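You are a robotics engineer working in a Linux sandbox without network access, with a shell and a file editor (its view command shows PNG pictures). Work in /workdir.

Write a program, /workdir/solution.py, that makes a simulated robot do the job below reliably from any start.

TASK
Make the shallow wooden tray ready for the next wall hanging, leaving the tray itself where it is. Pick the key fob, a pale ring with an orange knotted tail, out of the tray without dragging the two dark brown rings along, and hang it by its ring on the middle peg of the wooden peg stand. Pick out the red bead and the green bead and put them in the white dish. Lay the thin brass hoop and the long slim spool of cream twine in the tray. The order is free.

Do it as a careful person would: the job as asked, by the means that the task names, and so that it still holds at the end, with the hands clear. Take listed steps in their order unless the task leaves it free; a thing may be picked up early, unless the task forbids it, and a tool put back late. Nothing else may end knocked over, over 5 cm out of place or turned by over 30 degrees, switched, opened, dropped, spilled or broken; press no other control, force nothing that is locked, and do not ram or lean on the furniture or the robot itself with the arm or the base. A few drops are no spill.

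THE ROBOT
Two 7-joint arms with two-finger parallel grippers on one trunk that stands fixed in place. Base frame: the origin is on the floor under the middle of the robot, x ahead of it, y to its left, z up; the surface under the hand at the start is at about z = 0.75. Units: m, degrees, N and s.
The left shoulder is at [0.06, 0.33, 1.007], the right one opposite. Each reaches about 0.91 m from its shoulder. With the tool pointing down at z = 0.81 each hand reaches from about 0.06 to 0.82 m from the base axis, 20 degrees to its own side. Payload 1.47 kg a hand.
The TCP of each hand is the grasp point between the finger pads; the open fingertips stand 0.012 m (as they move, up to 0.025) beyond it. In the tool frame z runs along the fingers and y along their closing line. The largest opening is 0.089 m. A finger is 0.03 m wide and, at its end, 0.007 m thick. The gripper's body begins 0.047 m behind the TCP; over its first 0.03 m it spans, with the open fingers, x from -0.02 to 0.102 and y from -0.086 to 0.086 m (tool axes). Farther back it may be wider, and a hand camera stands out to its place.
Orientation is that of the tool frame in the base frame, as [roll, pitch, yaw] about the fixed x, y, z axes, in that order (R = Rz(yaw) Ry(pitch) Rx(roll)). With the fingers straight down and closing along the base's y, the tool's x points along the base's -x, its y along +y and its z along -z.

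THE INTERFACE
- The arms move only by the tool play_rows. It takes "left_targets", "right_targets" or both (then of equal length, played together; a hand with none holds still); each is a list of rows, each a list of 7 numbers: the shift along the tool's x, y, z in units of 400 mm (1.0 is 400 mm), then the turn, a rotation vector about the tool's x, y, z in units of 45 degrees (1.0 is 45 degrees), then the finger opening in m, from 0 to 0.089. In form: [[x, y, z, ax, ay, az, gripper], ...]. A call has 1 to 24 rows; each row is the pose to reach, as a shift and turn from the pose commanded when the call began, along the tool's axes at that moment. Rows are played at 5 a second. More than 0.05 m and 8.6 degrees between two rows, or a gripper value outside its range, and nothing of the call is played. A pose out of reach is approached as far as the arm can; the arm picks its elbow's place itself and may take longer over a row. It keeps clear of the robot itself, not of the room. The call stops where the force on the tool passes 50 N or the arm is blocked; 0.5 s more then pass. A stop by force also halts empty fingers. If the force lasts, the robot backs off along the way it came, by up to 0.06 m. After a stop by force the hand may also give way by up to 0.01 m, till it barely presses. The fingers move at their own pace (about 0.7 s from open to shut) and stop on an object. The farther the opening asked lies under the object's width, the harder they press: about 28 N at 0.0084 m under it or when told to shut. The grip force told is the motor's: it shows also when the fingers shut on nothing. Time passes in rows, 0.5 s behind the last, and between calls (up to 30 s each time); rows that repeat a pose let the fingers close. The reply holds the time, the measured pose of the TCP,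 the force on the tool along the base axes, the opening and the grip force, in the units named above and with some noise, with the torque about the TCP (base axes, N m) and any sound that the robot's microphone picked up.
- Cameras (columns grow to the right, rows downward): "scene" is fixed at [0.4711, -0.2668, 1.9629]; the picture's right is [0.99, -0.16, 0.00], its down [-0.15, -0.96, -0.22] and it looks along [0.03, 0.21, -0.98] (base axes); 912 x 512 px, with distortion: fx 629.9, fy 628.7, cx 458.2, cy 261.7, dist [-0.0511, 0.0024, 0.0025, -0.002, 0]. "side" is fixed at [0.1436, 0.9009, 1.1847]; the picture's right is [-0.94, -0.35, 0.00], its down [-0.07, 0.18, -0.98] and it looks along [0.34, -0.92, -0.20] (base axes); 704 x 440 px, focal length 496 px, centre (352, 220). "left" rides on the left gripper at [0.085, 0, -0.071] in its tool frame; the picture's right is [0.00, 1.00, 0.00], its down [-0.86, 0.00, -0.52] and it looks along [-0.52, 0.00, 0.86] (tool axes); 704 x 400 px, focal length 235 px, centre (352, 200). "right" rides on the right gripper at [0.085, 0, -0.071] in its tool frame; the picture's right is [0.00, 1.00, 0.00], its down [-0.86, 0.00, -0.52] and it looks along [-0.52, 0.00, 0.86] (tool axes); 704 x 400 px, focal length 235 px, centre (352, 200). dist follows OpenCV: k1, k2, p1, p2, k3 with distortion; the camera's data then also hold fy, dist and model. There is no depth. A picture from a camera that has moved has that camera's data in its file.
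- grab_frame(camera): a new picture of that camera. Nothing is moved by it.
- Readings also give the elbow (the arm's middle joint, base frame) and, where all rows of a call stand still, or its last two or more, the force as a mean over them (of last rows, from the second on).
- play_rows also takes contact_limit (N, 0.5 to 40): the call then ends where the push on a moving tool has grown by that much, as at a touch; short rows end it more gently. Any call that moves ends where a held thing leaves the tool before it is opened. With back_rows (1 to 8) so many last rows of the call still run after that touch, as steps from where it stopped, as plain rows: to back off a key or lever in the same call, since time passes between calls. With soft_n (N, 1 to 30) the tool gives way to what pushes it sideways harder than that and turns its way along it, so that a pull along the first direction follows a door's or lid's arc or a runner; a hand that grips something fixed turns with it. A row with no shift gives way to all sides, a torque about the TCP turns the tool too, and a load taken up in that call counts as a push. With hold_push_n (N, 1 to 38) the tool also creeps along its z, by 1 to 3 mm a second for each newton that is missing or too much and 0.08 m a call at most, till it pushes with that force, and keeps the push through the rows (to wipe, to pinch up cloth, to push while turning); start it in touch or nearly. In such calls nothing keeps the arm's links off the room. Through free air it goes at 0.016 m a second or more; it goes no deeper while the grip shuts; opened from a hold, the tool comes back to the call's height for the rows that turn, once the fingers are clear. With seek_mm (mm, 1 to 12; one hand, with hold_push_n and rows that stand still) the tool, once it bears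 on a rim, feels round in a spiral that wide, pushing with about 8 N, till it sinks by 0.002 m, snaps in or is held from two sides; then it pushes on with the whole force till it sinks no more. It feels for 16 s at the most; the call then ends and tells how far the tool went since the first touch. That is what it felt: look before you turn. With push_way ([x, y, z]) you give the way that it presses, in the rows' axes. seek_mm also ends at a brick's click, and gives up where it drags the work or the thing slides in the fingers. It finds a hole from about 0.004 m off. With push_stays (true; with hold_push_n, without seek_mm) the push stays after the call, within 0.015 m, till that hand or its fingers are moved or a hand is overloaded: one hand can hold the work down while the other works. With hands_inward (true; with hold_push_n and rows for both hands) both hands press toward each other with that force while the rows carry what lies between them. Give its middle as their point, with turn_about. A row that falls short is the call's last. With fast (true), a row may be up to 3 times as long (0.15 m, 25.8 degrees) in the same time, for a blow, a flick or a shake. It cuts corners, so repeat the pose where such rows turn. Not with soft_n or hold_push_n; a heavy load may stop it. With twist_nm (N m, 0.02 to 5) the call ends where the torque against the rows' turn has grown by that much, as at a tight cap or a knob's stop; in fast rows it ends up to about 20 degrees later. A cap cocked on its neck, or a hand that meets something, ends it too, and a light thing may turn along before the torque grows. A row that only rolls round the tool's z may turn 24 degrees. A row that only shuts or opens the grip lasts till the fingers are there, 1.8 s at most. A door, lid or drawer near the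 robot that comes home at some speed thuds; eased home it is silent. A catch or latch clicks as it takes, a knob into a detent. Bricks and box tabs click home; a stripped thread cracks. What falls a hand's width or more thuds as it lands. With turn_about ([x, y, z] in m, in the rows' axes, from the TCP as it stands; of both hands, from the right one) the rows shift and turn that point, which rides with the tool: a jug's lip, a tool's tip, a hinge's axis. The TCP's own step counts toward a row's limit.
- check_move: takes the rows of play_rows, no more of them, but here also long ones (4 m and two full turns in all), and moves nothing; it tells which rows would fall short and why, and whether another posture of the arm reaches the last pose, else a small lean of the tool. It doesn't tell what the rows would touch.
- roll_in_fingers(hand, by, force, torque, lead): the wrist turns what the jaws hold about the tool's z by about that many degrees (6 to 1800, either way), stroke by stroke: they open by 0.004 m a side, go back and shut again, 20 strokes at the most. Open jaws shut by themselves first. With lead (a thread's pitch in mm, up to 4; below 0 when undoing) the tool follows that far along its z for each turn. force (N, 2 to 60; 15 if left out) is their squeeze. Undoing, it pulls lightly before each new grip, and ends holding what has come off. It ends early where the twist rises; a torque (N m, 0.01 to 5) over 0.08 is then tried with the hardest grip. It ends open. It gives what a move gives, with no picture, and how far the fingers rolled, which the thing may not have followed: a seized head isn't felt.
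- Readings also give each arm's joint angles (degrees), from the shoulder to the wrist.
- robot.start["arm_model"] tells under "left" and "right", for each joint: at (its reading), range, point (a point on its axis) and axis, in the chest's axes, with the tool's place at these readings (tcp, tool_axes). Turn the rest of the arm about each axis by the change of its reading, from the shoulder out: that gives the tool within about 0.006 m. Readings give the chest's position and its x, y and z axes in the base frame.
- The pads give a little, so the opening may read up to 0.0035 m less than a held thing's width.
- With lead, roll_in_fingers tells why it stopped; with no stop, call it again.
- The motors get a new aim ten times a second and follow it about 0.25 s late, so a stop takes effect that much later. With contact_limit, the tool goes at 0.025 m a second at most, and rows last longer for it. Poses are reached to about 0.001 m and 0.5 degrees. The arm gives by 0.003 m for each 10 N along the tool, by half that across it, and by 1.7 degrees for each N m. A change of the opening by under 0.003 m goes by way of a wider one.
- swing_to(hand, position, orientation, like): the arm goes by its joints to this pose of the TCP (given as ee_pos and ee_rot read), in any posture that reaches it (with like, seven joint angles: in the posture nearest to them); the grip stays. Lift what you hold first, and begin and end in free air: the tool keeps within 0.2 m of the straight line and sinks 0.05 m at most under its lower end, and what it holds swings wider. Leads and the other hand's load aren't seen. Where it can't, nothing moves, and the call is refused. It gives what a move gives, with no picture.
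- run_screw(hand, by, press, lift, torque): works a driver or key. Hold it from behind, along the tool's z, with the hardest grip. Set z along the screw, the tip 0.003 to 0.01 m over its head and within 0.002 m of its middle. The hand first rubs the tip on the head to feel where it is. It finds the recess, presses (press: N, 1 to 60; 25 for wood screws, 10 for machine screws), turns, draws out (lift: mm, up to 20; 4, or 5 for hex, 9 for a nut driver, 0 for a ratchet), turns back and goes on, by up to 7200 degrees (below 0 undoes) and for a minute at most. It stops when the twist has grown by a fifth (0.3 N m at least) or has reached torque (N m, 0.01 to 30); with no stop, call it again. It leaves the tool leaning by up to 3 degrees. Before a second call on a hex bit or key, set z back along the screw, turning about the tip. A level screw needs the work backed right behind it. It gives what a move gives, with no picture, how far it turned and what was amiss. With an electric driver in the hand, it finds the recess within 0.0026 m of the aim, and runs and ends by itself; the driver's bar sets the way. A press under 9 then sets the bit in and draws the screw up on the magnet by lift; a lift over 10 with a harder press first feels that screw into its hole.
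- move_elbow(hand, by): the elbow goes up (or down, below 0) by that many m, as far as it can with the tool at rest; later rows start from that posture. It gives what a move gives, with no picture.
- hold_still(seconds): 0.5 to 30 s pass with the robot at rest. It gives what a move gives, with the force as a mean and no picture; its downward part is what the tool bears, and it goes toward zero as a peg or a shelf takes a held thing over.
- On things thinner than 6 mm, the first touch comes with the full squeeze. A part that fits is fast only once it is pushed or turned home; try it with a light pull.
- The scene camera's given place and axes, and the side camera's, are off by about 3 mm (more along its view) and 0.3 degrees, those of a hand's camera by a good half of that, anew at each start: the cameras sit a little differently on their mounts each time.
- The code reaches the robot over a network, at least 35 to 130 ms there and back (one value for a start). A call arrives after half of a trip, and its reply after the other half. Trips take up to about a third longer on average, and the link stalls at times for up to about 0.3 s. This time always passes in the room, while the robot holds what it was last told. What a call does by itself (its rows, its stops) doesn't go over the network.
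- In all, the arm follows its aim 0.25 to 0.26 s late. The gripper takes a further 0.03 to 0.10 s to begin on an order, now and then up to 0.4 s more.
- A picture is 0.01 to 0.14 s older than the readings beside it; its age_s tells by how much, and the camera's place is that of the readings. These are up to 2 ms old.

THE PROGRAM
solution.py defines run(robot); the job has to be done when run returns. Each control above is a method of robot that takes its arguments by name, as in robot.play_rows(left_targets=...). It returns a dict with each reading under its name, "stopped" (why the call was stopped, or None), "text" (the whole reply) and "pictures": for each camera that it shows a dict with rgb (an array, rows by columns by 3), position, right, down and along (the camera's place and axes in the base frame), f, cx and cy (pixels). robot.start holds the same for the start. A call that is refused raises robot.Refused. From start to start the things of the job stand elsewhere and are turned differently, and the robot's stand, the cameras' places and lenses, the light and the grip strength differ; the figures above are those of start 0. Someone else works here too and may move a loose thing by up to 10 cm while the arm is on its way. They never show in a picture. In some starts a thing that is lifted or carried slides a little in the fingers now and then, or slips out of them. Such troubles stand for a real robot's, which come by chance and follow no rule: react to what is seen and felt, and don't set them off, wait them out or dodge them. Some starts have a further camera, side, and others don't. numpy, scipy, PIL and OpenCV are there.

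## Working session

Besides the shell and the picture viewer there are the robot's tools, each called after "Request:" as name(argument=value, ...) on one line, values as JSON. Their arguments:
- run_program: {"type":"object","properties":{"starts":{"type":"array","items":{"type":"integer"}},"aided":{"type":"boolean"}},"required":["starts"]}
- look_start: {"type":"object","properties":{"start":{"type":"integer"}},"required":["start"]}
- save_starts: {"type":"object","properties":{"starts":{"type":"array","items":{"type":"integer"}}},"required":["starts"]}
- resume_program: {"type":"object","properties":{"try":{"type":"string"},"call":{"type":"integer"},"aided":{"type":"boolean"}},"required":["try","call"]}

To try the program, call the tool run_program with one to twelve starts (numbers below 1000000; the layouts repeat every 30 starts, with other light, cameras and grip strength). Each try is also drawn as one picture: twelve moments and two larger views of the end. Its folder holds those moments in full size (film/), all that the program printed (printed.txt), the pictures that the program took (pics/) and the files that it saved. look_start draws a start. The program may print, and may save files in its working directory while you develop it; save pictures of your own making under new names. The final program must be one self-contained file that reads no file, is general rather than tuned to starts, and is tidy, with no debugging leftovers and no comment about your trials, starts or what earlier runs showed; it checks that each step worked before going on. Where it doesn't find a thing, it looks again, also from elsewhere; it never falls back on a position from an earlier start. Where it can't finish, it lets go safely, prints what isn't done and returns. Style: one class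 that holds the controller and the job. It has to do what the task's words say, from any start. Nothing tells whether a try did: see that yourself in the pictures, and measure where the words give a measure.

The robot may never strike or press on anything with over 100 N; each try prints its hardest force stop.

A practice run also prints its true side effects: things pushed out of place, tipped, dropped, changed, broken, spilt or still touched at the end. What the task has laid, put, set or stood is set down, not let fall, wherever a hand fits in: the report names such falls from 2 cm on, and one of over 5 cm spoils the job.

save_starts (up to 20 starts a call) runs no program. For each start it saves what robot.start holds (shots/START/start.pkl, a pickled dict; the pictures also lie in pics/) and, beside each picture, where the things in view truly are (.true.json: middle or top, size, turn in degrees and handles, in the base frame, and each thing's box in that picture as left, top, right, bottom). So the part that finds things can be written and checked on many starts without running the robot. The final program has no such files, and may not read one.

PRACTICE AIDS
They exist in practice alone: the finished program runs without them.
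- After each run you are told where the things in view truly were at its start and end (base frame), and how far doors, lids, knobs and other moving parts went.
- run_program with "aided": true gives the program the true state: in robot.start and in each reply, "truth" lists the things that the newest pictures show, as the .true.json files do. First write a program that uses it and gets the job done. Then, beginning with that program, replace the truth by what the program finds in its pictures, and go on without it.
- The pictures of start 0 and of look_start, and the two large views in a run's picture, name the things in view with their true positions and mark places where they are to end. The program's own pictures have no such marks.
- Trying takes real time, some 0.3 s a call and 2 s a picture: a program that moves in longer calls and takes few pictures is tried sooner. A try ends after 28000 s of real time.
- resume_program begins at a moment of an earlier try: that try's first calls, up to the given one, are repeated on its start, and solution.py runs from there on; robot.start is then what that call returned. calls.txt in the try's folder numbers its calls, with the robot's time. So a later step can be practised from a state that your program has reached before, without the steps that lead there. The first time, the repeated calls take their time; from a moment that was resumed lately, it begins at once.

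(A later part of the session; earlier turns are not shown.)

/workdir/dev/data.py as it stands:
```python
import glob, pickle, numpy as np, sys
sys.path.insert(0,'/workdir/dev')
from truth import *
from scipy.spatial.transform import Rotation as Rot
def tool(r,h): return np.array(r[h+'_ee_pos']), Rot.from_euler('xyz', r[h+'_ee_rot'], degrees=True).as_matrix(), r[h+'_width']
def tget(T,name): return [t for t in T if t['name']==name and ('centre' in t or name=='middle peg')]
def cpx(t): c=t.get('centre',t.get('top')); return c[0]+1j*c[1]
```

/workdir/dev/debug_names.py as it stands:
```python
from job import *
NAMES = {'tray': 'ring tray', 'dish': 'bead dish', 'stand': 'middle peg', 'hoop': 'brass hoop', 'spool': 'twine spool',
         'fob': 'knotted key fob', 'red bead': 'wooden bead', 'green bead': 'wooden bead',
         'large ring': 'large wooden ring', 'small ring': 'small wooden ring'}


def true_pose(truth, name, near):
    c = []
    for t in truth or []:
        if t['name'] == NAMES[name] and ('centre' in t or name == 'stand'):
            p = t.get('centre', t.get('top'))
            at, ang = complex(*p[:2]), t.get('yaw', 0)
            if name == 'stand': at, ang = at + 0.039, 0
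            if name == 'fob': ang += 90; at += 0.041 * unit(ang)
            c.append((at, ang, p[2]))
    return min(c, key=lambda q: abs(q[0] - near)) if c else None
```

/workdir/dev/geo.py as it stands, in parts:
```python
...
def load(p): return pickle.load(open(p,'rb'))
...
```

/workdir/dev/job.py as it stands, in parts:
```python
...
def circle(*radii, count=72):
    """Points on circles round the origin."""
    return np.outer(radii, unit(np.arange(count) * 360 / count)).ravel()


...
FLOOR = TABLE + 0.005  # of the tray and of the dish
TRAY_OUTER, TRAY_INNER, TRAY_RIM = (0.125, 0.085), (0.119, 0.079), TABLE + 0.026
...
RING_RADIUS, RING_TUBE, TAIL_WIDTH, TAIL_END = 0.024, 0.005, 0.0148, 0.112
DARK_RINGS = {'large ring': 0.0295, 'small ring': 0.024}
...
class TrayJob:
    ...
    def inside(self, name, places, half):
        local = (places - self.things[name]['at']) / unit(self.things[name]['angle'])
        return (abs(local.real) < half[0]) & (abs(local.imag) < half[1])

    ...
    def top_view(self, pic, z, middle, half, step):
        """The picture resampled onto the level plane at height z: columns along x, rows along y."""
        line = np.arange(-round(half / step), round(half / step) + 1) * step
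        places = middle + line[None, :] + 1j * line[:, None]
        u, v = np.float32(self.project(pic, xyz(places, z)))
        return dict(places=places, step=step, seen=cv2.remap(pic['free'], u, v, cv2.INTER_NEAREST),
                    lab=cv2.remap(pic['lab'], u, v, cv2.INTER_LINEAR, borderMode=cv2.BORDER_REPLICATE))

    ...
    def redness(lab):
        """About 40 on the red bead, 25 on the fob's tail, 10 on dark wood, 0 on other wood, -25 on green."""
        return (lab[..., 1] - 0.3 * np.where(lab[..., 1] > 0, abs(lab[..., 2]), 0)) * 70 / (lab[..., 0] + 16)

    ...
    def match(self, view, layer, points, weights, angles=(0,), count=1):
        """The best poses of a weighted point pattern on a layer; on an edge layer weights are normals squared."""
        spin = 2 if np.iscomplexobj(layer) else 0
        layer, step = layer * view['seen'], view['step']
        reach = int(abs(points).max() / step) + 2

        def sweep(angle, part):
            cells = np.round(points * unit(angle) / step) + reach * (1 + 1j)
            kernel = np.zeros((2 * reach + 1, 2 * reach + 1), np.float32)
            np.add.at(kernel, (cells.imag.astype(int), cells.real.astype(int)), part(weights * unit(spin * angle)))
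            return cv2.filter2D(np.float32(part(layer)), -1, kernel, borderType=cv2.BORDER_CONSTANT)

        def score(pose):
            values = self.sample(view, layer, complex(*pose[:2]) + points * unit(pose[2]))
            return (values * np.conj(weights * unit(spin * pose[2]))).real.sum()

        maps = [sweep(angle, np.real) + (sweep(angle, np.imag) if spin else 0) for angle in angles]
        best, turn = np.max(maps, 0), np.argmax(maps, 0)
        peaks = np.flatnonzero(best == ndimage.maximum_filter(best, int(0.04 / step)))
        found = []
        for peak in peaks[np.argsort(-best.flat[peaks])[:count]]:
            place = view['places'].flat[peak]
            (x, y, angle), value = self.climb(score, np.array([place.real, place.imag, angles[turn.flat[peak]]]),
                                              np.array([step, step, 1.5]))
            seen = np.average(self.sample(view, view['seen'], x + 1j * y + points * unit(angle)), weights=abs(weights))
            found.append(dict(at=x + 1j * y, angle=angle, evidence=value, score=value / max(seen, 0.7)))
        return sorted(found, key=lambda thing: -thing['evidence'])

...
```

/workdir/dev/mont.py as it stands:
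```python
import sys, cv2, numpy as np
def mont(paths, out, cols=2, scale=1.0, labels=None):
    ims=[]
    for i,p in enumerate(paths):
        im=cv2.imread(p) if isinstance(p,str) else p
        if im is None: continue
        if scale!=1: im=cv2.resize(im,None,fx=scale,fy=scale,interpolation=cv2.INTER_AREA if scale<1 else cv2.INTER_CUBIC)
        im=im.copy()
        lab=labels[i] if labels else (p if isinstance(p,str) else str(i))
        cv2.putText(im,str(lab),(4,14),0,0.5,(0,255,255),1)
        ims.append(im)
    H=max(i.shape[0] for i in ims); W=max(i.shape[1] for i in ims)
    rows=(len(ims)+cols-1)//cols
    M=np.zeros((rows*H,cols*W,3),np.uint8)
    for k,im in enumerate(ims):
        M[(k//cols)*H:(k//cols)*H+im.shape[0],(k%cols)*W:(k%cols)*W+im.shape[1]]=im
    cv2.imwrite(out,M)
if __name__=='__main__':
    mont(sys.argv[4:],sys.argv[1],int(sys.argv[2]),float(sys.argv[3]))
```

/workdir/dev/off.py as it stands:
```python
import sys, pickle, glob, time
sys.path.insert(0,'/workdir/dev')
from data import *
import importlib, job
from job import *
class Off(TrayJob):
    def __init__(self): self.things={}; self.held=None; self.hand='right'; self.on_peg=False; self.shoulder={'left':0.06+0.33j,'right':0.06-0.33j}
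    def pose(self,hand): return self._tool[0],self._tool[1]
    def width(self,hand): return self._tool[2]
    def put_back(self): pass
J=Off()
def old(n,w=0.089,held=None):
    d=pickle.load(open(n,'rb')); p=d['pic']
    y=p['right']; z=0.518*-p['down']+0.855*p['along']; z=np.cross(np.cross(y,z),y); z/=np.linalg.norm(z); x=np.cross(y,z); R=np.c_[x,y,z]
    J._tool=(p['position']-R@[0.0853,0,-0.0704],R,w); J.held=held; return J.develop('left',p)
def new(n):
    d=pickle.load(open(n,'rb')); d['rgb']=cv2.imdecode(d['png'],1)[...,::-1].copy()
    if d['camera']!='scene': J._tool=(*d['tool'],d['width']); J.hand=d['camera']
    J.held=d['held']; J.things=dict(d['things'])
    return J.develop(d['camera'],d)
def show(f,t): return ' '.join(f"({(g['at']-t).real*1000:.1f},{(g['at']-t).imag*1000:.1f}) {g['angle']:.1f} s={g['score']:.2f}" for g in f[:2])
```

```bash
cd /workdir/runs; awk '/== hoop/{c++} c==1' 019_start10/printed.txt | cut -c1-200 | head -36; grep -hE "^[a-zA-Z]" 018*/printed.txt 019*/printed.txt | sort | uniq -c; grep -E "TRUTH" 018*/printed.txt 019*/printed.txt | cut -c1-200 | grep -v "twine spool\|brass hoop\|key fob"
```

```text
== hoop
    find hoop in left half 0.6: e=(-4.8,-0.8) a=1/-14 s=0.62 | e=(-32.8,787.9) a=-1/-14 s=0.15 0.1s
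    find hoop in right half 0.6: e=(-0.4,2.4) a=-0/-14 s=0.66 | e=(-28.9,787.8) a=-6/-14 s=0.15 0.1s
  t=156.8 swing [0.38, -0.44, 1.1, 0.074, 14.9] j=[-15, -39, -6, 133, 1, 72, -20] 
  t=159.7 r n=11 [0.314, -0.19, 0.865, 28.773, 17.588] e=[-0.1, -0.2, -0.9] w=0.0889 F=[-0.3, 0.2, -0.4] j=[17, -43, 18, 176, 22, 30, -14]   
  pic 16 right
    find hoop in 16 half 0.12: e=(1.0,-0.9) a=3/-14 s=0.94 | e=(-55.7,98.3) a=0/-14 s=0.10 0.1s
  t=161.8 r n=6 [0.389, -0.218, 0.828, 12.905, -0.05] e=[0.9, 0.1, 0.5] w=0.0196 F=[-0.5, -0.7, -0.2] j=[-3, -10, 23, 152, 6, 37, 1]   
  pic 17 right
    find hoop in 17 half 0.02: e=(0.6,-1.3) a=2/-14 s=0.95 0.0s
  t=163.0 r n=2 [0.388, -0.219, 0.828, 12.905, -0.05] e=[0.3, 0.7, 0.2] w=0.0196 F=[-0.8, -0.6, 0.1] j=[-3, -10, 23, 153, 6, 37, 1]   
  t=165.7 r n=10 [0.388, -0.218, 0.783, 12.853, -0.075] e=[0.6, 0.6, -0.4] w=0.0196 F=[0.5, 0.0, 0.3] j=[-4, -1, 23, 154, 1, 27, 5] {'contact_limit': 2}  
  t=167.4 r n=7 [0.388, -0.219, 0.775, 12.9, -0.1] e=[0.2, -0.7, 8.3] w=0.0196 F=[-0.7, 0.0, 1.9] j=[-4, 1, 23, 154, -1, 25, 6] {'contact_limit': 2} stopped in row 5 (right hand): the force on the too
  t=168.6 r n=3 [0.389, -0.219, 0.774, 12.9, -0.1] e=[0.1, 0.0, 1.4] w=0.0196 F=[-2.7, -1.1, 5.1] j=[-4, 1, 23, 154, -1, 25, 6]   
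  t=170.6 r n=5 [0.389, -0.219, 0.775, 12.9, -0.05] e=[-0.0, 0.2, 0.5] w=0.008 F=[-0.7, -0.6, 3.0] j=[-4, 1, 23, 154, -1, 25, 6]   
  t=172.1 r n=4 [0.387, -0.219, 0.818, 12.905, 0.05] e=[-0.7, -0.1, -0.5] w=0.008 F=[0.3, -0.2, -0.5] j=[-3, -8, 23, 154, 6, 34, 2]   
  t=176.5 r n=11 [0.435, 0.08, 0.818, 12.901, 0.1] e=[-0.8, 0.4, -0.2] w=0.0 F=[-0.7, 0.7, -0.9] j=[22, 30, 28, 107, -18, 48, 47]  stopped in row 11 (right hand): the held thing left the tool; the com
hoop: the fingers do not hold it.
  t=178.1 r n=5 [0.435, 0.08, 0.818, 12.9, 0.0] e=[0.1, -0.8, 0.3] w=0.0118 F=[-0.8, 0.7, -0.5] j=[22, 30, 28, 106, -18, 48, 47]   
  t=179.2 r n=2 [0.435, 0.08, 0.828, 12.9, -0.05] e=[-0.2, -0.3, 0.2] w=0.0118 F=[-0.5, 0.5, 0.6] j=[22, 29, 28, 106, -18, 50, 46]   
  t=181.6 r n=9 [0.372, 0.074, 0.865, 52.296, 24.9] e=[0.0, -0.3, -0.3] w=0.0886 F=[-0.4, 0.6, 0.7] j=[10, 7, 40, 140, -17, 11, 13]   
   TRUTH pic 18 brass hoop [0.374, -0.16, 0.752] -> [0.419, 0.124, 0.758] yaw -11.0 tilt 0
  pic 18 right
    find hoop in 18 half 0.12: e=(2.1,-0.3) a=2/-11 s=0.89 | e=(45.8,-106.5) a=2/-11 s=0.12 0.1s
    find tray in 18 half 0.1: e=(1.3,-1.6) a=84/84 s=0.77 | e=(-44.2,44.0) a=171/84 s=0.43 1.4s
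    rings ['e=(-0.7,-4.5) a=1/84 s=0.59', 'e=(34.3,173.0) a=4/84 s=0.47']
== spool
    find spool in left half 0.6: e=(8.0,73.0) a=0/-124 s=0.56 | e=(-289.0,280.0) a=0/-124 s=0.53 0.0s
    find spool in right half 0.6: e=(-286.0,280.0) a=0/-124 s=0.51 | e=(-175.0,-119.0) a=0/-124 s=0.48 0.0s
  t=187.5 r n=17 [0.38, -0.441, 1.1, 0.163, 15.0] e=[-0.7, -1.3, -0.6] w=0.0886 F=[0.5, 0.7, -0.2] j=[-18, -39, -4, 133, 3, 72, -22]   
  t=190.5 l n=12 [0.692, 0.386, 0.865, 5.028, 24.95] e=[0.6, 0.2, -0.3] w=0.0886 F=[0.7, 0.9, 0.2] j=[18, 27, -24, 111, 26, 21, -18]   
  pic 19 left
    find spool in 19 half 0.12: e=(7.5,-7.7) a=151/-124 s=0.71 | e=(-30.3,8.5) a=157/-124 s=0.64 0.5s
  t=192.6 l n=4 [0.691, 0.315, 0.866, -1.511, 25.0] e=[-0.6, 0.6, 1.2] w=0.0886 F=[-0.3, 0.3, 0.1] j=[23, 26, -22, 112, 23, 20, -17]   
  pic 20 left
    find spool in 20 half 0.12: e=(19.7,-14.0) a=155/-124 s=0.76 | e=(-16.5,80.2) a=100/-124 s=0.49 0.5s
      8 All is in its place.
      1 Not in its place: fob.
      1 Not in its place: hoop.
      8 fob: the ring bumped against the peg.
     12 hoop: the fingers do not hold it.
      1 spool: it came to rest too high.
019_start12/printed.txt:   TRUTH pic 35 ring tray [0.269, 0.065, 0.763] -> [0.267, 0.068, 0.763] yaw -94.0 tilt 0
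019_start12/printed.txt:   TRUTH pic 35 small wooden ring [0.234, 0.147, 0.761] -> [0.232, 0.151, 0.761] yaw -94.0 tilt 0
019_start12/printed.txt:   TRUTH pic 35 large wooden ring [0.309, 0.137, 0.761] -> [0.307, 0.14, 0.761] yaw -94.0 tilt 0
```

```bash
cd /workdir/dev; cat > t24.py <<'E'
from off import *
from mont import mont
from debug_names import true_pose
ims=[];L=[]
for r,n in [('019_start7',2),('019_start7',3),('019_start7',19),('019_start7',26),('019_start8',2),('019_start8',20),('019_start8',21),('019_start8',28),('019_start11',19),('019_start11',26),('019_start10',18),('019_start10',25)]:
    pic=new(f'../runs/{r}/v{n:03d}.pkl'); t=true_pose(pic['truth'],'tray',0.4)
    view=J.top_view(pic,FLOOR+RING_TUBE,t[0],0.16,0.001)
    im=np.uint8(np.clip(cv2.cvtColor(view['lab'],cv2.COLOR_Lab2BGR)*255,0,255))*view['seen'][...,None]
    ims.append(im); L.append(f'{r[9:]} {n}')
mont(ims,'m1.png',4,1.1,L)
E
python3 t24.py; grep -h rings ../runs/019_start{7,8,10,11}/printed.txt | head -60 | cut -c1-100 | awk 'NR%1==0' | head -8
```

```text
    rings ['e=(-1.7,-3.2) a=-0/81 s=0.69', 'e=(-2.8,-2.9) a=0/81 s=0.67']
    rings ['e=(-2.4,-2.4) a=3/81 s=0.77', 'e=(-3.5,-2.2) a=1/81 s=0.64']
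    rings ['e=(-2.4,-2.4) a=3/81 s=0.77', 'e=(-1.9,82.8) a=1/81 s=0.50']
    rings ['e=(-0.6,-4.0) a=0/81 s=0.65', 'e=(-1.8,-3.1) a=-0/81 s=0.67']
    rings ['e=(-0.6,-4.0) a=0/81 s=0.65', 'e=(3.0,3.8) a=0/81 s=0.53']
    rings ['e=(-2.3,-2.9) a=-1/81 s=0.64', 'e=(40.7,170.7) a=2/81 s=0.46']
    rings ['e=(4.3,-5.3) a=1/81 s=0.53', 'e=(40.7,170.7) a=2/81 s=0.46']
    rings ['e=(0.4,-3.7) a=2/81 s=0.69', 'e=(39.7,170.7) a=2/81 s=0.46']
```

View /workdir/dev/m1.png

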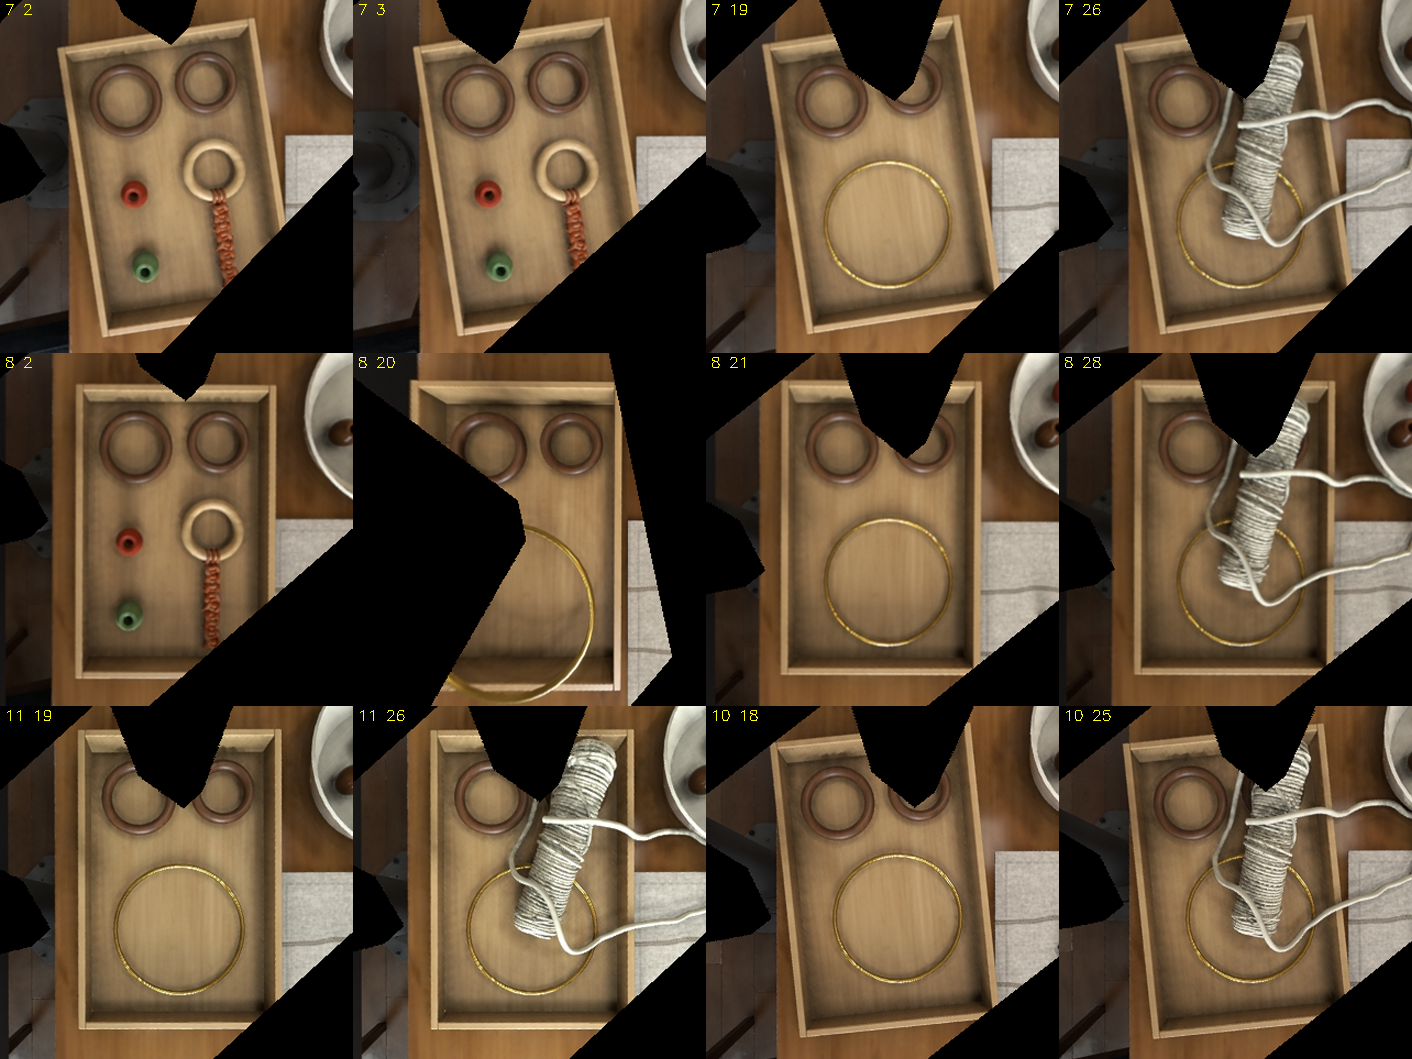

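```bash
cd /workdir/dev; cat > t25.py <<'E'
from off import *
from debug_names import true_pose
import glob
V=[]
for run in sorted(glob.glob('../runs/01[789]_*')):
    F=pickle.load(open(run+'/finds.pkl','rb'))
    for n in sorted({n for n,name,near,half,g in F if name=='tray' and isinstance(n,int)}):
        pic=new(f'{run}/v{n:03d}.pkl'); t=true_pose(pic['truth'],'tray',0.4)
        rings={k:true_pose(pic['truth'],k,0.4) for k in DARK_RINGS}
        if not t or not all(rings.values()): continue
        view=J.top_view(pic,FLOOR+RING_TUBE+0.003,t[0],0.16,0.001)
        V.append((run[8:],n,view,t,rings,J.held and J.held['name']))
pickle.dump(V,open('ring_set.pkl','wb')); print(len(V))
E
python3 t25.py; cat > t26.py <<'E'
from off import *
V=pickle.load(open('ring_set.pkl','rb'))
def lay0(view):
    light = cv2.GaussianBlur(np.log(view['lab'][..., 0] + 8), (0, 0), 1.5)
    return np.clip(cv2.morphologyEx(light, cv2.MORPH_BLACKHAT, np.ones((17, 17), np.uint8)) / 0.4, 0, 1)
def lay1(view):
    red = cv2.GaussianBlur(J.redness(view['lab']), (0, 0), 1.5)
    return np.clip(cv2.morphologyEx(red, cv2.MORPH_TOPHAT, np.ones((17, 17), np.uint8)) / 5-0.2, 0, 1)
def lay2(view): return np.sqrt(lay0(view)*lay1(view))
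for lay in (lay0,lay1,lay2):
    T=[];Fa=[];D=[];E=[]
    for r,n,view,t,rings,held in V:
        J.things={'tray':dict(at=t[0],angle=t[1])}
        L=lay(view)
        for name,radius in DARK_RINGS.items():
            for ring in J.match(view, L, circle(radius, radius - 0.01, radius + 0.01), np.repeat([1, -0.5, -0.5], 72) / 72, count=3):
                if not J.inside('tray', ring['at'], np.subtract(TRAY_INNER, 0.018)): continue
                if abs(ring['at']-rings[name][0])<0.012: T.append(ring['evidence']); E.append((ring['at']-rings[name][0])*1000)
                elif min(abs(ring['at']-q[0]) for q in rings.values())<0.02: D.append(ring['evidence'])
                else: Fa.append(ring['evidence'])
    pc=lambda x:np.percentile(x,[5,25,50,75,95,100]).round(2)
    print(lay.__name__,len(T),'true',pc(T),'dup',pc(D),'false',pc(Fa),'err',np.mean(E).round(1),np.percentile(np.abs(E),[50,95]).round(1))
E
python3 t26.py
```

```text
154
lay0 228 true [0.35 0.55 0.66 0.75 0.84 0.88] dup [0.29 0.34 0.42 0.5  0.6  0.74] false [0.26 0.31 0.34 0.39 0.48 0.55] err (-0.5-4.3j) [5.4 8.6]
lay1 369 true [0.34 0.86 1.   1.   1.   1.  ] dup [0.23 0.33 0.44 0.56 0.67 0.85] false [0.2  0.24 0.26 0.3  0.34 0.4 ] err (0.2-1.4j) [2.8 5.3]
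lay2 254 true [0.29 0.6  0.82 0.88 0.93 0.96] dup [0.21 0.27 0.39 0.48 0.61 0.72] false [0.17 0.21 0.24 0.28 0.32 0.42] err (-0.2-2.7j) [3.8 6.5]
```

```bash
cd /workdir/runs; grep -E "TRUTH" 01[789]*/printed.txt | sed 's/printed.txt: *TRUTH//' | cut -c1-150; ls 019_start8; cat 019_start8/calls.txt | sed -n 60,75p | cut -c1-200
```

```text
017_start1/ pic 19 knotted key fob [0.633, -0.121, 1.095] -> [0.733, -0.131, 1.079] yaw -88.0 tilt 90
017_start1/ pic 23 brass hoop [0.357, -0.045, 0.792] -> [0.356, -0.048, 0.758] yaw -93.0 tilt 0
017_start1/ pic 30 twine spool [0.36, -0.037, 0.975] -> [0.716, 0.325, 0.772] yaw 65.0 tilt 92
017_start1/ pic 33 twine spool [0.716, 0.325, 0.772] -> [0.661, 0.263, 0.774] yaw 72.0 tilt 87
017_start1/ pic 35 twine spool [0.661, 0.263, 0.774] -> [0.638, 0.235, 0.774] yaw 83.0 tilt 91
017_start1/ pic 39 twine spool [0.372, -0.032, 0.849] -> [0.641, 0.235, 0.773] yaw 88.0 tilt 93
017_start1/ pic 41 twine spool [0.641, 0.235, 0.773] -> [0.641, 0.241, 0.773] yaw 87.0 tilt 93
017_start1/ pic 45 twine spool [0.366, -0.032, 0.853] -> [0.638, 0.229, 0.773] yaw 83.0 tilt 93
017_start1/ pic 49 twine spool [0.366, -0.03, 0.851] -> [0.633, 0.22, 0.773] yaw 83.0 tilt 93
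017_start1/ pic 53 twine spool [0.367, -0.029, 0.851] -> [0.632, 0.208, 0.773] yaw 81.0 tilt 93
017_start2/ pic 15 knotted key fob [0.633, -0.12, 1.095] -> [0.733, -0.129, 1.079] yaw -91.0 tilt 90
017_start2/ pic 18 brass hoop [0.329, -0.338, 0.752] -> [0.339, -0.145, 0.752] yaw -97.0 tilt 0
017_start2/ pic 21 brass hoop [0.349, 0.056, 0.795] -> [0.349, 0.054, 0.758] yaw -98.0 tilt 0
017_start2/ pic 26 twine spool [0.334, 0.086, 0.807] -> [0.707, 0.306, 0.772] yaw -126.0 tilt 92
017_start2/ pic 29 twine spool [0.353, 0.066, 0.813] -> [0.688, 0.299, 0.773] yaw 50.0 tilt 93
017_start2/ pic 31 twine spool [0.688, 0.299, 0.773] -> [0.498, 0.162, 0.772] yaw 40.0 tilt 92
017_start2/ pic 36 twine spool [0.35, 0.065, 0.979] -> [0.496, 0.159, 0.772] yaw 44.0 tilt 92
017_start2/ pic 39 brass hoop [0.348, 0.054, 0.758] -> [0.345, 0.053, 0.758] yaw -96.0 tilt 0
017_start2/ pic 39 ring tray [0.357, 0.103, 0.763] -> [0.353, 0.102, 0.763] yaw -88.0 tilt 0
017_start2/ pic 39 small wooden ring [0.316, 0.182, 0.761] -> [0.312, 0.181, 0.761] yaw -88.0 tilt 0
017_start2/ pic 39 large wooden ring [0.391, 0.178, 0.761] -> [0.387, 0.178, 0.761] yaw -88.0 tilt 0
017_start2/ pic 42 twine spool [0.335, 0.066, 0.976] -> [0.492, 0.158, 0.772] yaw 48.0 tilt 92
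017_start2/ pic 45 small wooden ring [0.312, 0.181, 0.761] -> [0.309, 0.18, 0.761] yaw -88.0 tilt 0
017_start2/ pic 45 large wooden ring [0.387, 0.178, 0.761] -> [0.384, 0.178, 0.761] yaw -88.0 tilt 0
017_start2/ pic 48 twine spool [0.339, 0.064, 0.975] -> [0.49, 0.158, 0.772] yaw 48.0 tilt 93
017_start2/ pic 52 twine spool [0.343, 0.065, 0.817] -> [0.488, 0.157, 0.772] yaw 68.0 tilt 93
017_start2/ pic 54 ring tray [0.349, 0.102, 0.763] -> [0.346, 0.102, 0.763] yaw -86.0 tilt 0
017_start2/ pic 54 small wooden ring [0.306, 0.18, 0.761] -> [0.303, 0.179, 0.761] yaw -87.0 tilt 0
017_start2/ pic 54 large wooden ring [0.381, 0.179, 0.761] -> [0.378, 0.179, 0.761] yaw -87.0 tilt 0
017_start2/ pic 57 twine spool [0.337, 0.062, 0.979] -> [0.484, 0.153, 0.774] yaw -171.0 tilt 94
018_start4/ pic 15 knotted key fob [0.586, -0.127, 1.097] -> [0.686, -0.13, 1.078] yaw -90.0 tilt 89
018_start4/ pic 19 brass hoop [0.329, 0.114, 0.794] -> [0.323, 0.114, 0.758] yaw 121.0 tilt 0
018_start4/ pic 25 twine spool [0.338, 0.098, 0.85] -> [0.333, 0.097, 0.777] yaw -155.0 tilt 92
018_start5/ pic 15 knotted key fob [0.635, -0.183, 1.097] -> [0.737, -0.18, 1.078] yaw -90.0 tilt 90
018_start5/ pic 21 brass hoop [0.313, -0.083, 0.793] -> [0.311, -0.085, 0.758] yaw -10.0 tilt 0
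018_start5/ pic 26 twine spool [0.31, -0.074, 0.813] -> [0.313, -0.077, 0.778] yaw -140.0 tilt 90
018_start6/ pic 15 knotted key fob [0.692, -0.228, 1.097] -> [0.786, -0.23, 1.078] yaw -90.0 tilt 90
018_start6/ pic 19 brass hoop [0.388, -0.052, 0.794] -> [0.388, -0.05, 0.758] yaw -138.0 tilt 0
018_start6/ pic 24 twine spool [0.381, -0.045, 0.813] -> [0.378, -0.044, 0.778] yaw -134.0 tilt 90
018_start7/ pic 15 knotted key fob [0.681, -0.225, 1.098] -> [0.786, -0.23, 1.078] yaw -91.0 tilt 90
018_start7/ pic 18 brass hoop [0.407, -0.394, 0.752] -> [0.404, -0.396, 0.752] yaw 5.0 tilt 0
018_start7/ pic 20 brass hoop [0.404, -0.396, 0.752] -> [0.403, -0.399, 0.752] yaw 4.0 tilt 0
018_start7/ pic 24 brass hoop [0.403, -0.4, 0.752] -> [0.401, -0.406, 0.752] yaw 5.0 tilt 0
018_start7/ pic 26 brass hoop [0.401, -0.406, 0.752] -> [0.402, -0.409, 0.752] yaw 4.0 tilt 0
018_start7/ pic 28 brass hoop [0.402, -0.409, 0.752] -> [0.401, -0.412, 0.752] yaw 5.0 tilt 0
018_start7/ pic 30 brass hoop [0.401, -0.412, 0.752] -> [0.4, -0.415, 0.752] yaw 5.0 tilt 0
018_start7/ pic 32 brass hoop [0.4, -0.415, 0.752] -> [0.398, -0.42, 0.752] yaw 6.0 tilt 0
018_start7/ pic 37 twine spool [0.397, 0.02, 0.815] -> [0.394, 0.019, 0.775] yaw -161.0 tilt 90
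019_start10/ pic 15 knotted key fob [0.683, -0.129, 1.096] -> [0.785, -0.13, 1.078] yaw -90.0 tilt 89
019_start10/ pic 18 brass hoop [0.374, -0.16, 0.752] -> [0.419, 0.124, 0.758] yaw -11.0 tilt 0
019_start10/ pic 23 twine spool [0.435, 0.062, 0.813] -> [0.432, 0.06, 0.781] yaw 171.0 tilt 95
019_start11/ pic 15 knotted key fob [0.635, -0.224, 1.097] -> [0.736, -0.233, 1.079] yaw -88.0 tilt 89
019_start11/ pic 19 brass hoop [0.382, 0.016, 0.79] -> [0.371, 0.014, 0.758] yaw 150.0 tilt 0
019_start11/ pic 24 twine spool [0.399, -0.059, 0.812] -> [0.393, -0.057, 0.781] yaw -180.0 tilt 95
019_start12/ pic 29 knotted key fob [0.584, -0.189, 1.097] -> [0.232, 0.026, 0.761] yaw -4.0 tilt 1
019_start12/ pic 32 brass hoop [0.273, 0.018, 0.796] -> [0.23, 0.062, 0.77] yaw -163.0 tilt 12
019_start12/ pic 35 knotted key fob [0.231, 0.027, 0.761] -> [0.228, 0.031, 0.761] yaw -4.0 tilt 1
019_start12/ pic 35 ring tray [0.269, 0.065, 0.763] -> [0.267, 0.068, 0.763] yaw -94.0 tilt 0
019_start12/ pic 35 small wooden ring [0.234, 0.147, 0.761] -> [0.232, 0.151, 0.761] yaw -94.0 tilt 0
019_start12/ pic 35 large wooden ring [0.309, 0.137, 0.761] -> [0.307, 0.14, 0.761] yaw -94.0 tilt 0
019_start12/ pic 38 brass hoop [0.277, 0.021, 0.979] -> [0.264, 0.015, 0.765] yaw -166.0 tilt 7
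019_start12/ pic 44 twine spool [0.305, 0.104, 0.846] -> [0.653, 0.257, 0.772] yaw -124.0 tilt 92
019_start12/ pic 48 twine spool [0.263, 0.087, 0.852] -> [0.281, 0.109, 0.785] yaw 164.0 tilt 91
019_start7/ pic 15 knotted key fob [0.682, -0.226, 1.097] -> [0.77, -0.231, 1.08] yaw -91.0 tilt 91
019_start7/ pic 19 brass hoop [0.425, 0.04, 0.794] -> [0.412, 0.042, 0.758] yaw 3.0 tilt 0
019_start7/ pic 24 twine spool [0.426, -0.032, 0.81] -> [0.425, -0.025, 0.781] yaw 172.0 tilt 95
019_start8/ pic 15 knotted key fob [0.627, -0.179, 1.103] -> [0.735, -0.18, 1.078] yaw -91.0 tilt 90
019_start8/ pic 18 brass hoop [0.324, -0.418, 0.752] -> [0.319, -0.422, 0.752] yaw -74.0 tilt 0
019_start8/ pic 21 brass hoop [0.377, 0.066, 0.795] -> [0.378, 0.068, 0.758] yaw -72.0 tilt 0
019_start8/ pic 26 twine spool [0.394, -0.005, 0.811] -> [0.392, -0.004, 0.781] yaw 176.0 tilt 95
019_start9/ pic 15 knotted key fob [0.685, -0.231, 1.097] -> [0.786, -0.23, 1.078] yaw -90.0 tilt 90
019_start9/ pic 19 brass hoop [0.418, 0.054, 0.794] -> [0.42, 0.055, 0.758] yaw 180.0 tilt 0
019_start9/ pic 25 twine spool [0.432, 0.034, 0.848] -> [0.439, 0.04, 0.778] yaw 128.0 tilt 92
calls.txt
film
film.png
finds.pkl
pics
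printed.txt
solution.py
v001.pkl
v002.pkl
v003.pkl
v004.pkl
v005.pkl
v006.pkl
v007.pkl
v008.pkl
v009.pkl
v010.pkl
v011.pkl
v012.pkl
v013.pkl
v014.pkl
v015.pkl
v016.pkl
v017.pkl
v018.pkl
v019.pkl
v020.pkl
v021.pkl
v022.pkl
v023.pkl
v024.pkl
v025.pkl
v026.pkl
v027.pkl
v028.pkl
v029.pkl
v030.pkl
v031.pkl
60 143.3 s play_rows
61 146.3 s play_rows
62 148.3 s play_rows
63 150.9 s play_rows
64 152.1 s play_rows
65 152.2 s grab_frame
66 158.5 s swing_to
67 160.9 s play_rows
68 161.0 s grab_frame
69 162.9 s play_rows
70 163.0 s grab_frame
71 164.1 s play_rows
72 166.5 s play_rows
73 168.1 s play_rows
74 169.3 s play_rows
75 171.1 s play_rows
```

```bash
cd /workdir/runs; awk '/== hoop/{c++} c==1' 019_start8/printed.txt | cut -c1-200 | head -42; awk '/== spool/{c++} c==1' 019_start10/printed.txt | cut -c1-200 | head -42
```

```text
== hoop
    find hoop in left half 0.6: e=(-0.2,7.2) a=1/-80 s=0.61 | e=(-68.7,974.8) a=-0/-80 s=0.07 0.1s
    find hoop in right half 0.6: e=(3.0,2.9) a=1/-80 s=0.58 | e=(-142.1,850.4) a=2/-80 s=0.11 0.1s
  t=158.5 swing [0.38, -0.44, 1.1, 0.074, 14.9] j=[-10, -39, -8, 133, -1, 72, -17] 
  t=160.9 r n=9 [0.28, -0.397, 0.865, -16.963, 2.865] e=[1.1, 0.8, 0.0] w=0.0889 F=[-0.3, 0.8, -0.2] j=[-16, -48, -1, 173, -1, 52, 1]   
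  pic 16 right
    find hoop in 16 half 0.12: e=(-1.9,2.1) a=1/-80 s=0.87 | e=(-88.1,-72.0) a=-2/-80 s=0.13 0.1s
  t=162.9 r n=5 [0.313, -0.474, 0.827, -9.116, 0.05] e=[0.5, 0.2, -1.5] w=0.0197 F=[-0.4, 0.7, -0.1] j=[-19, -21, -12, 163, -6, 37, -16]   
  pic 17 right
    find hoop in 17 half 0.02: e=(-2.9,1.0) a=2/-80 s=0.91 0.0s
  t=164.1 r n=2 [0.312, -0.475, 0.827, -9.116, 0.1] e=[0.3, 0.6, 0.3] w=0.0197 F=[-0.7, -0.6, 0.0] j=[-20, -21, -12, 163, -6, 38, -16]   
  t=166.5 r n=9 [0.312, -0.475, 0.783, -9.108, 0.1] e=[-0.3, 0.4, -0.3] w=0.0197 F=[0.0, 0.3, -0.1] j=[-18, -11, -13, 165, -5, 26, -17] {'contact_limit': 2}  
  t=168.1 r n=7 [0.312, -0.475, 0.775, -9.1, -0.0] e=[-0.0, -0.3, 8.3] w=0.0197 F=[-0.4, 0.5, -0.3] j=[-18, -9, -13, 165, -6, 24, -17] {'contact_limit': 2} stopped in row 5 (right hand): the force on 
  t=169.3 r n=3 [0.312, -0.475, 0.774, -9.1, -0.0] e=[0.1, -0.1, 1.4] w=0.0197 F=[-2.6, 0.3, 5.1] j=[-18, -9, -13, 165, -5, 24, -17]   
  t=171.1 r n=5 [0.312, -0.475, 0.775, -9.1, -0.0] e=[0.7, 0.0, 0.6] w=0.0069 F=[0.3, 0.9, 4.2] j=[-18, -9, -13, 165, -5, 24, -17]   
  t=173.3 r n=5 [0.312, -0.475, 0.775, -9.1, 0.15] e=[0.3, -0.5, 0.6] w=0.0199 F=[0.9, -0.7, 4.2] j=[-18, -9, -13, 165, -5, 24, -18]   
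  t=174.6 r n=3 [0.322, -0.476, 0.777, 0.633, -0.1] e=[-0.1, 0.1, -1.8] w=0.0199 F=[0.1, 0.1, 0.2] j=[-16, -8, -14, 163, -4, 24, -27]   
  t=175.6 r n=2 [0.322, -0.476, 0.783, 0.516, -0.15] e=[-0.4, 0.0, -0.5] w=0.0199 F=[0.4, -0.7, -1.1] j=[-17, -9, -14, 163, -5, 26, -26] {'contact_limit': 2}  
  t=177.2 r n=7 [0.322, -0.476, 0.775, 0.399, -0.2] e=[0.1, 0.1, 8.4] w=0.0199 F=[0.4, 0.2, -0.3] j=[-16, -7, -14, 163, -4, 24, -27] {'contact_limit': 2} stopped in row 5 (right hand): the force on th
  t=178.4 r n=3 [0.322, -0.476, 0.775, 0.6, -0.05] e=[0.1, 0.0, 1.4] w=0.0199 F=[1.1, 0.0, 3.5] j=[-16, -8, -14, 164, -5, 24, -26]   
  t=180.0 r n=5 [0.322, -0.476, 0.775, 0.65, 0.025] e=[-0.0, 0.5, 0.3] w=0.0052 F=[0.2, 0.1, 4.8] j=[-16, -8, -14, 164, -5, 23, -26]   
  t=182.1 r n=5 [0.322, -0.476, 0.775, 0.625, -0.087] e=[0.3, -0.3, 0.4] w=0.0198 F=[0.1, -1.4, 2.5] j=[-16, -7, -14, 163, -5, 24, -26]   
  t=183.4 r n=4 [0.301, -0.473, 0.777, -19.216, -0.05] e=[-0.8, -0.2, -1.4] w=0.0199 F=[0.8, 0.3, -0.1] j=[-20, -12, -12, 167, -6, 24, -7]   
  t=184.4 r n=2 [0.301, -0.473, 0.782, -19.208, -0.075] e=[-0.2, -0.1, -1.1] w=0.0199 F=[0.6, 0.3, -0.1] j=[-21, -13, -12, 167, -6, 26, -7] {'contact_limit': 2}  
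  t=186.2 r n=7 [0.301, -0.472, 0.775, -19.2, -0.1] e=[-0.2, 0.5, 8.3] w=0.0199 F=[1.2, -0.1, 0.1] j=[-20, -11, -12, 167, -6, 24, -7] {'contact_limit': 2} stopped in row 5 (right hand): the force on t
  t=187.4 r n=3 [0.301, -0.473, 0.775, -19.2, -0.05] e=[0.0, -0.2, 1.5] w=0.0199 F=[-2.0, 1.1, 6.0] j=[-20, -11, -12, 167, -5, 24, -8]   
  t=189.0 r n=5 [0.301, -0.473, 0.775, -19.2, 0.025] e=[0.4, -0.7, 0.4] w=0.0076 F=[-1.6, -0.9, 5.7] j=[-20, -11, -12, 167, -5, 24, -8]   
  t=190.4 r n=4 [0.302, -0.473, 0.818, -19.167, 0.0] e=[-0.4, 0.0, -0.8] w=0.0076 F=[-0.2, 0.6, -0.7] j=[-21, -21, -11, 166, -6, 35, -7]   
  t=192.9 r n=16 [0.302, -0.472, 0.817, -19.2, 0.0] e=[-56.7, -484.3, -0.9] w=0.0002 F=[-0.1, 0.4, 0.1] j=[-21, -21, -11, 166, -6, 35, -7]  stopped in row 1 (right hand): the held thing left the tool;
hoop: the fingers do not hold it.
  t=194.5 r n=5 [0.301, -0.472, 0.817, -19.2, 0.0] e=[-0.1, -0.3, -0.1] w=0.0119 F=[-0.3, 0.1, 1.3] j=[-21, -21, -11, 166, -6, 35, -7]   
  t=195.5 r n=2 [0.301, -0.472, 0.828, -19.2, -0.05] e=[-0.6, -0.8, 0.0] w=0.0119 F=[-0.1, 0.0, 0.4] j=[-21, -24, -10, 165, -7, 38, -6]   
  t=197.1 r n=5 [0.278, -0.403, 0.865, -18.43, 2.666] e=[0.1, -1.9, -0.6] w=0.089 F=[0.0, 0.1, 0.1] j=[-16, -48, -3, 173, -3, 52, 2]   
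   TRUTH pic 18 brass hoop [0.324, -0.418, 0.752] -> [0.319, -0.422, 0.752] yaw -74.0 tilt 0
  pic 18 right
    find hoop in 18 half 0.12: e=(-2.2,2.3) a=-2/-74 s=0.87 | e=(-114.0,23.6) a=-1/-74 s=0.11 0.1s
  t=198.9 r n=5 [0.305, -0.477, 0.828, -11.842, 0.0] e=[0.1, 0.0, -0.3] w=0.0194 F=[-0.2, 0.0, -0.2] j=[-20, -22, -13, 164, -8, 38, -13]   
  pic 19 right
    find hoop in 19 half 0.02: e=(-3.1,1.2) a=1/-74 s=0.89 0.0s
  t=200.1 r n=2 [0.304, -0.478, 0.828, -11.842, 0.0] e=[0.6, 0.2, -0.3] w=0.0194 F=[-0.5, -0.2, -0.2] j=[-20, -22, -13, 164, -8, 38, -14]   
  t=202.5 r n=9 [0.304, -0.478, 0.783, -11.821, 0.0] e=[-0.0, 0.6, -0.1] w=0.0194 F=[-0.1, -0.4, -0.9] j=[-19, -12, -14, 166, -7, 26, -14] {'contact_limit': 2}  
  t=204.3 r n=7 [0.305, -0.478, 0.775, -11.8, 0.0] e=[0.6, 0.5, 8.2] w=0.0194 F=[-0.5, -0.5, 0.1] j=[-18, -10, -14, 166, -6, 24, -15] {'contact_limit': 2} stopped in row 6 (right hand): the force on t
== spool
    find spool in left half 0.6: e=(8.0,73.0) a=0/-124 s=0.56 | e=(-289.0,280.0) a=0/-124 s=0.53 0.0s
    find spool in right half 0.6: e=(-286.0,280.0) a=0/-124 s=0.51 | e=(-175.0,-119.0) a=0/-124 s=0.48 0.0s
  t=187.5 r n=17 [0.38, -0.441, 1.1, 0.163, 15.0] e=[-0.7, -1.3, -0.6] w=0.0886 F=[0.5, 0.7, -0.2] j=[-18, -39, -4, 133, 3, 72, -22]   
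  t=190.5 l n=12 [0.692, 0.386, 0.865, 5.028, 24.95] e=[0.6, 0.2, -0.3] w=0.0886 F=[0.7, 0.9, 0.2] j=[18, 27, -24, 111, 26, 21, -18]   
  pic 19 left
    find spool in 19 half 0.12: e=(7.5,-7.7) a=151/-124 s=0.71 | e=(-30.3,8.5) a=157/-124 s=0.64 0.5s
  t=192.6 l n=4 [0.691, 0.315, 0.866, -1.511, 25.0] e=[-0.6, 0.6, 1.2] w=0.0886 F=[-0.3, 0.3, 0.1] j=[23, 26, -22, 112, 23, 20, -17]   
  pic 20 left
    find spool in 20 half 0.12: e=(19.7,-14.0) a=155/-124 s=0.76 | e=(-16.5,80.2) a=100/-124 s=0.49 0.5s
  t=195.1 l n=6 [0.784, 0.306, 0.828, -24.642, 15.15] e=[0.5, 0.9, 0.1] w=0.056 F=[0.3, 0.6, -0.1] j=[9, 50, -14, 71, 22, 47, -36]   
  pic 21 left
    find spool in 21 half 0.02: e=(1.9,-0.4) a=148/-124 s=0.88 | e=(24.8,-15.2) a=152/-124 s=0.81 0.3s
  t=196.7 l n=2 [0.766, 0.32, 0.828, -32.036, 14.9] e=[0.6, 0.2, 0.0] w=0.056 F=[-0.7, -0.8, 0.1] j=[6, 47, -11, 75, 22, 47, -46]   
  t=198.5 l n=6 [0.766, 0.319, 0.801, -32.018, 14.85] e=[0.4, -0.5, 0.0] w=0.056 F=[0.3, 0.2, -0.1] j=[6, 50, -10, 76, 22, 44, -46] {'contact_limit': 2}  
  t=200.5 l n=7 [0.766, 0.319, 0.785, -32.009, 14.825] e=[0.1, -0.4, -0.3] w=0.056 F=[-1.0, 0.6, -0.2] j=[6, 51, -10, 76, 23, 43, -47] {'contact_limit': 2}  
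  t=202.6 l n=5 [0.767, 0.319, 0.785, -32.067, 14.812] e=[0.1, -0.5, 0.0] w=0.0378 F=[-0.8, -1.5, 2.3] j=[6, 51, -10, 76, 23, 43, -47]   
  t=204.0 l n=4 [0.766, 0.32, 0.828, -32.086, 14.9] e=[-0.6, 0.7, -0.2] w=0.0378 F=[0.2, -0.1, 0.1] j=[6, 47, -10, 76, 21, 47, -46]   
  t=213.5 l n=15 [0.435, 0.06, 0.828, -80.03, 15.2] e=[-0.2, 0.3, -0.4] w=0.0378 F=[-0.4, 0.1, -1.2] j=[24, 6, 9, 138, 23, 26, -67]   
  pic 22 left
    find tray in 22 half 0.12: e=(2.3,-2.1) a=84/84 s=0.50 | e=(35.3,-50.9) a=172/84 s=0.35 1.3s
    rings ['e=(-0.7,-4.5) a=1/84 s=0.59', 'e=(-74.6,11.0) a=0/84 s=0.49']
    held spool 0.5 [(np.complex128(-2.4+0.1j), 91)]
  t=220.7 l n=1 [0.436, 0.056, 0.828, -80.039, 14.95] e=[0.1, -0.5, -0.8] w=0.0378 F=[-0.4, 0.4, 0.0] j=[25, 7, 9, 138, 22, 26, -65]   
  t=222.8 l n=6 [0.436, 0.057, 0.799, -80.022, 15.0] e=[-0.1, 0.2, 1.4] w=0.0378 F=[-0.3, -0.1, 0.4] j=[24, 11, 10, 138, 24, 22, -68] {'contact_limit': 2} stopped in row 6 (left hand): the force on th
  t=224.4 l n=5 [0.436, 0.056, 0.799, -79.987, 14.9] e=[0.1, -0.4, -0.3] w=0.0502 F=[-0.2, 0.6, -0.6] j=[24, 11, 10, 138, 24, 23, -67]   
  t=225.9 l n=4 [0.436, 0.057, 0.828, -79.991, 14.9] e=[0.5, 0.2, 0.3] w=0.0502 F=[0.3, -0.3, 0.7] j=[24, 7, 9, 137, 22, 27, -65]   
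  t=229.3 l n=14 [0.38, 0.441, 1.1, 0.013, 14.9] e=[0.5, 1.2, -0.4] w=0.0502 F=[-0.5, 0.1, 0.5] j=[-13, -39, -7, 133, 1, 72, -19]   
  t=232.9 r n=15 [0.379, -0.001, 0.865, 45.873, 25.05] e=[-2.6, 0.2, 0.2] w=0.0886 F=[-0.8, -0.6, -0.5] j=[10, -5, 38, 151, 13, 8, -10]   
   TRUTH pic 23 twine spool [0.435, 0.062, 0.813] -> [0.432, 0.06, 0.781] yaw 171.0 tilt 95
  pic 23 right
    find spool in 23 half 0.12: e=(1.9,-1.2) a=102/171 s=0.79 | e=(85.1,-31.9) a=82/171 s=0.25 0.5s
    find tray in 23 half 0.1: e=(1.7,-0.0) a=84/84 s=0.69 | e=(44.9,30.9) a=173/84 s=0.46 1.3s
    rings ['e=(2.2,-4.8) a=3/84 s=0.72', 'e=(-74.6,11.0) a=0/84 s=0.49']
```

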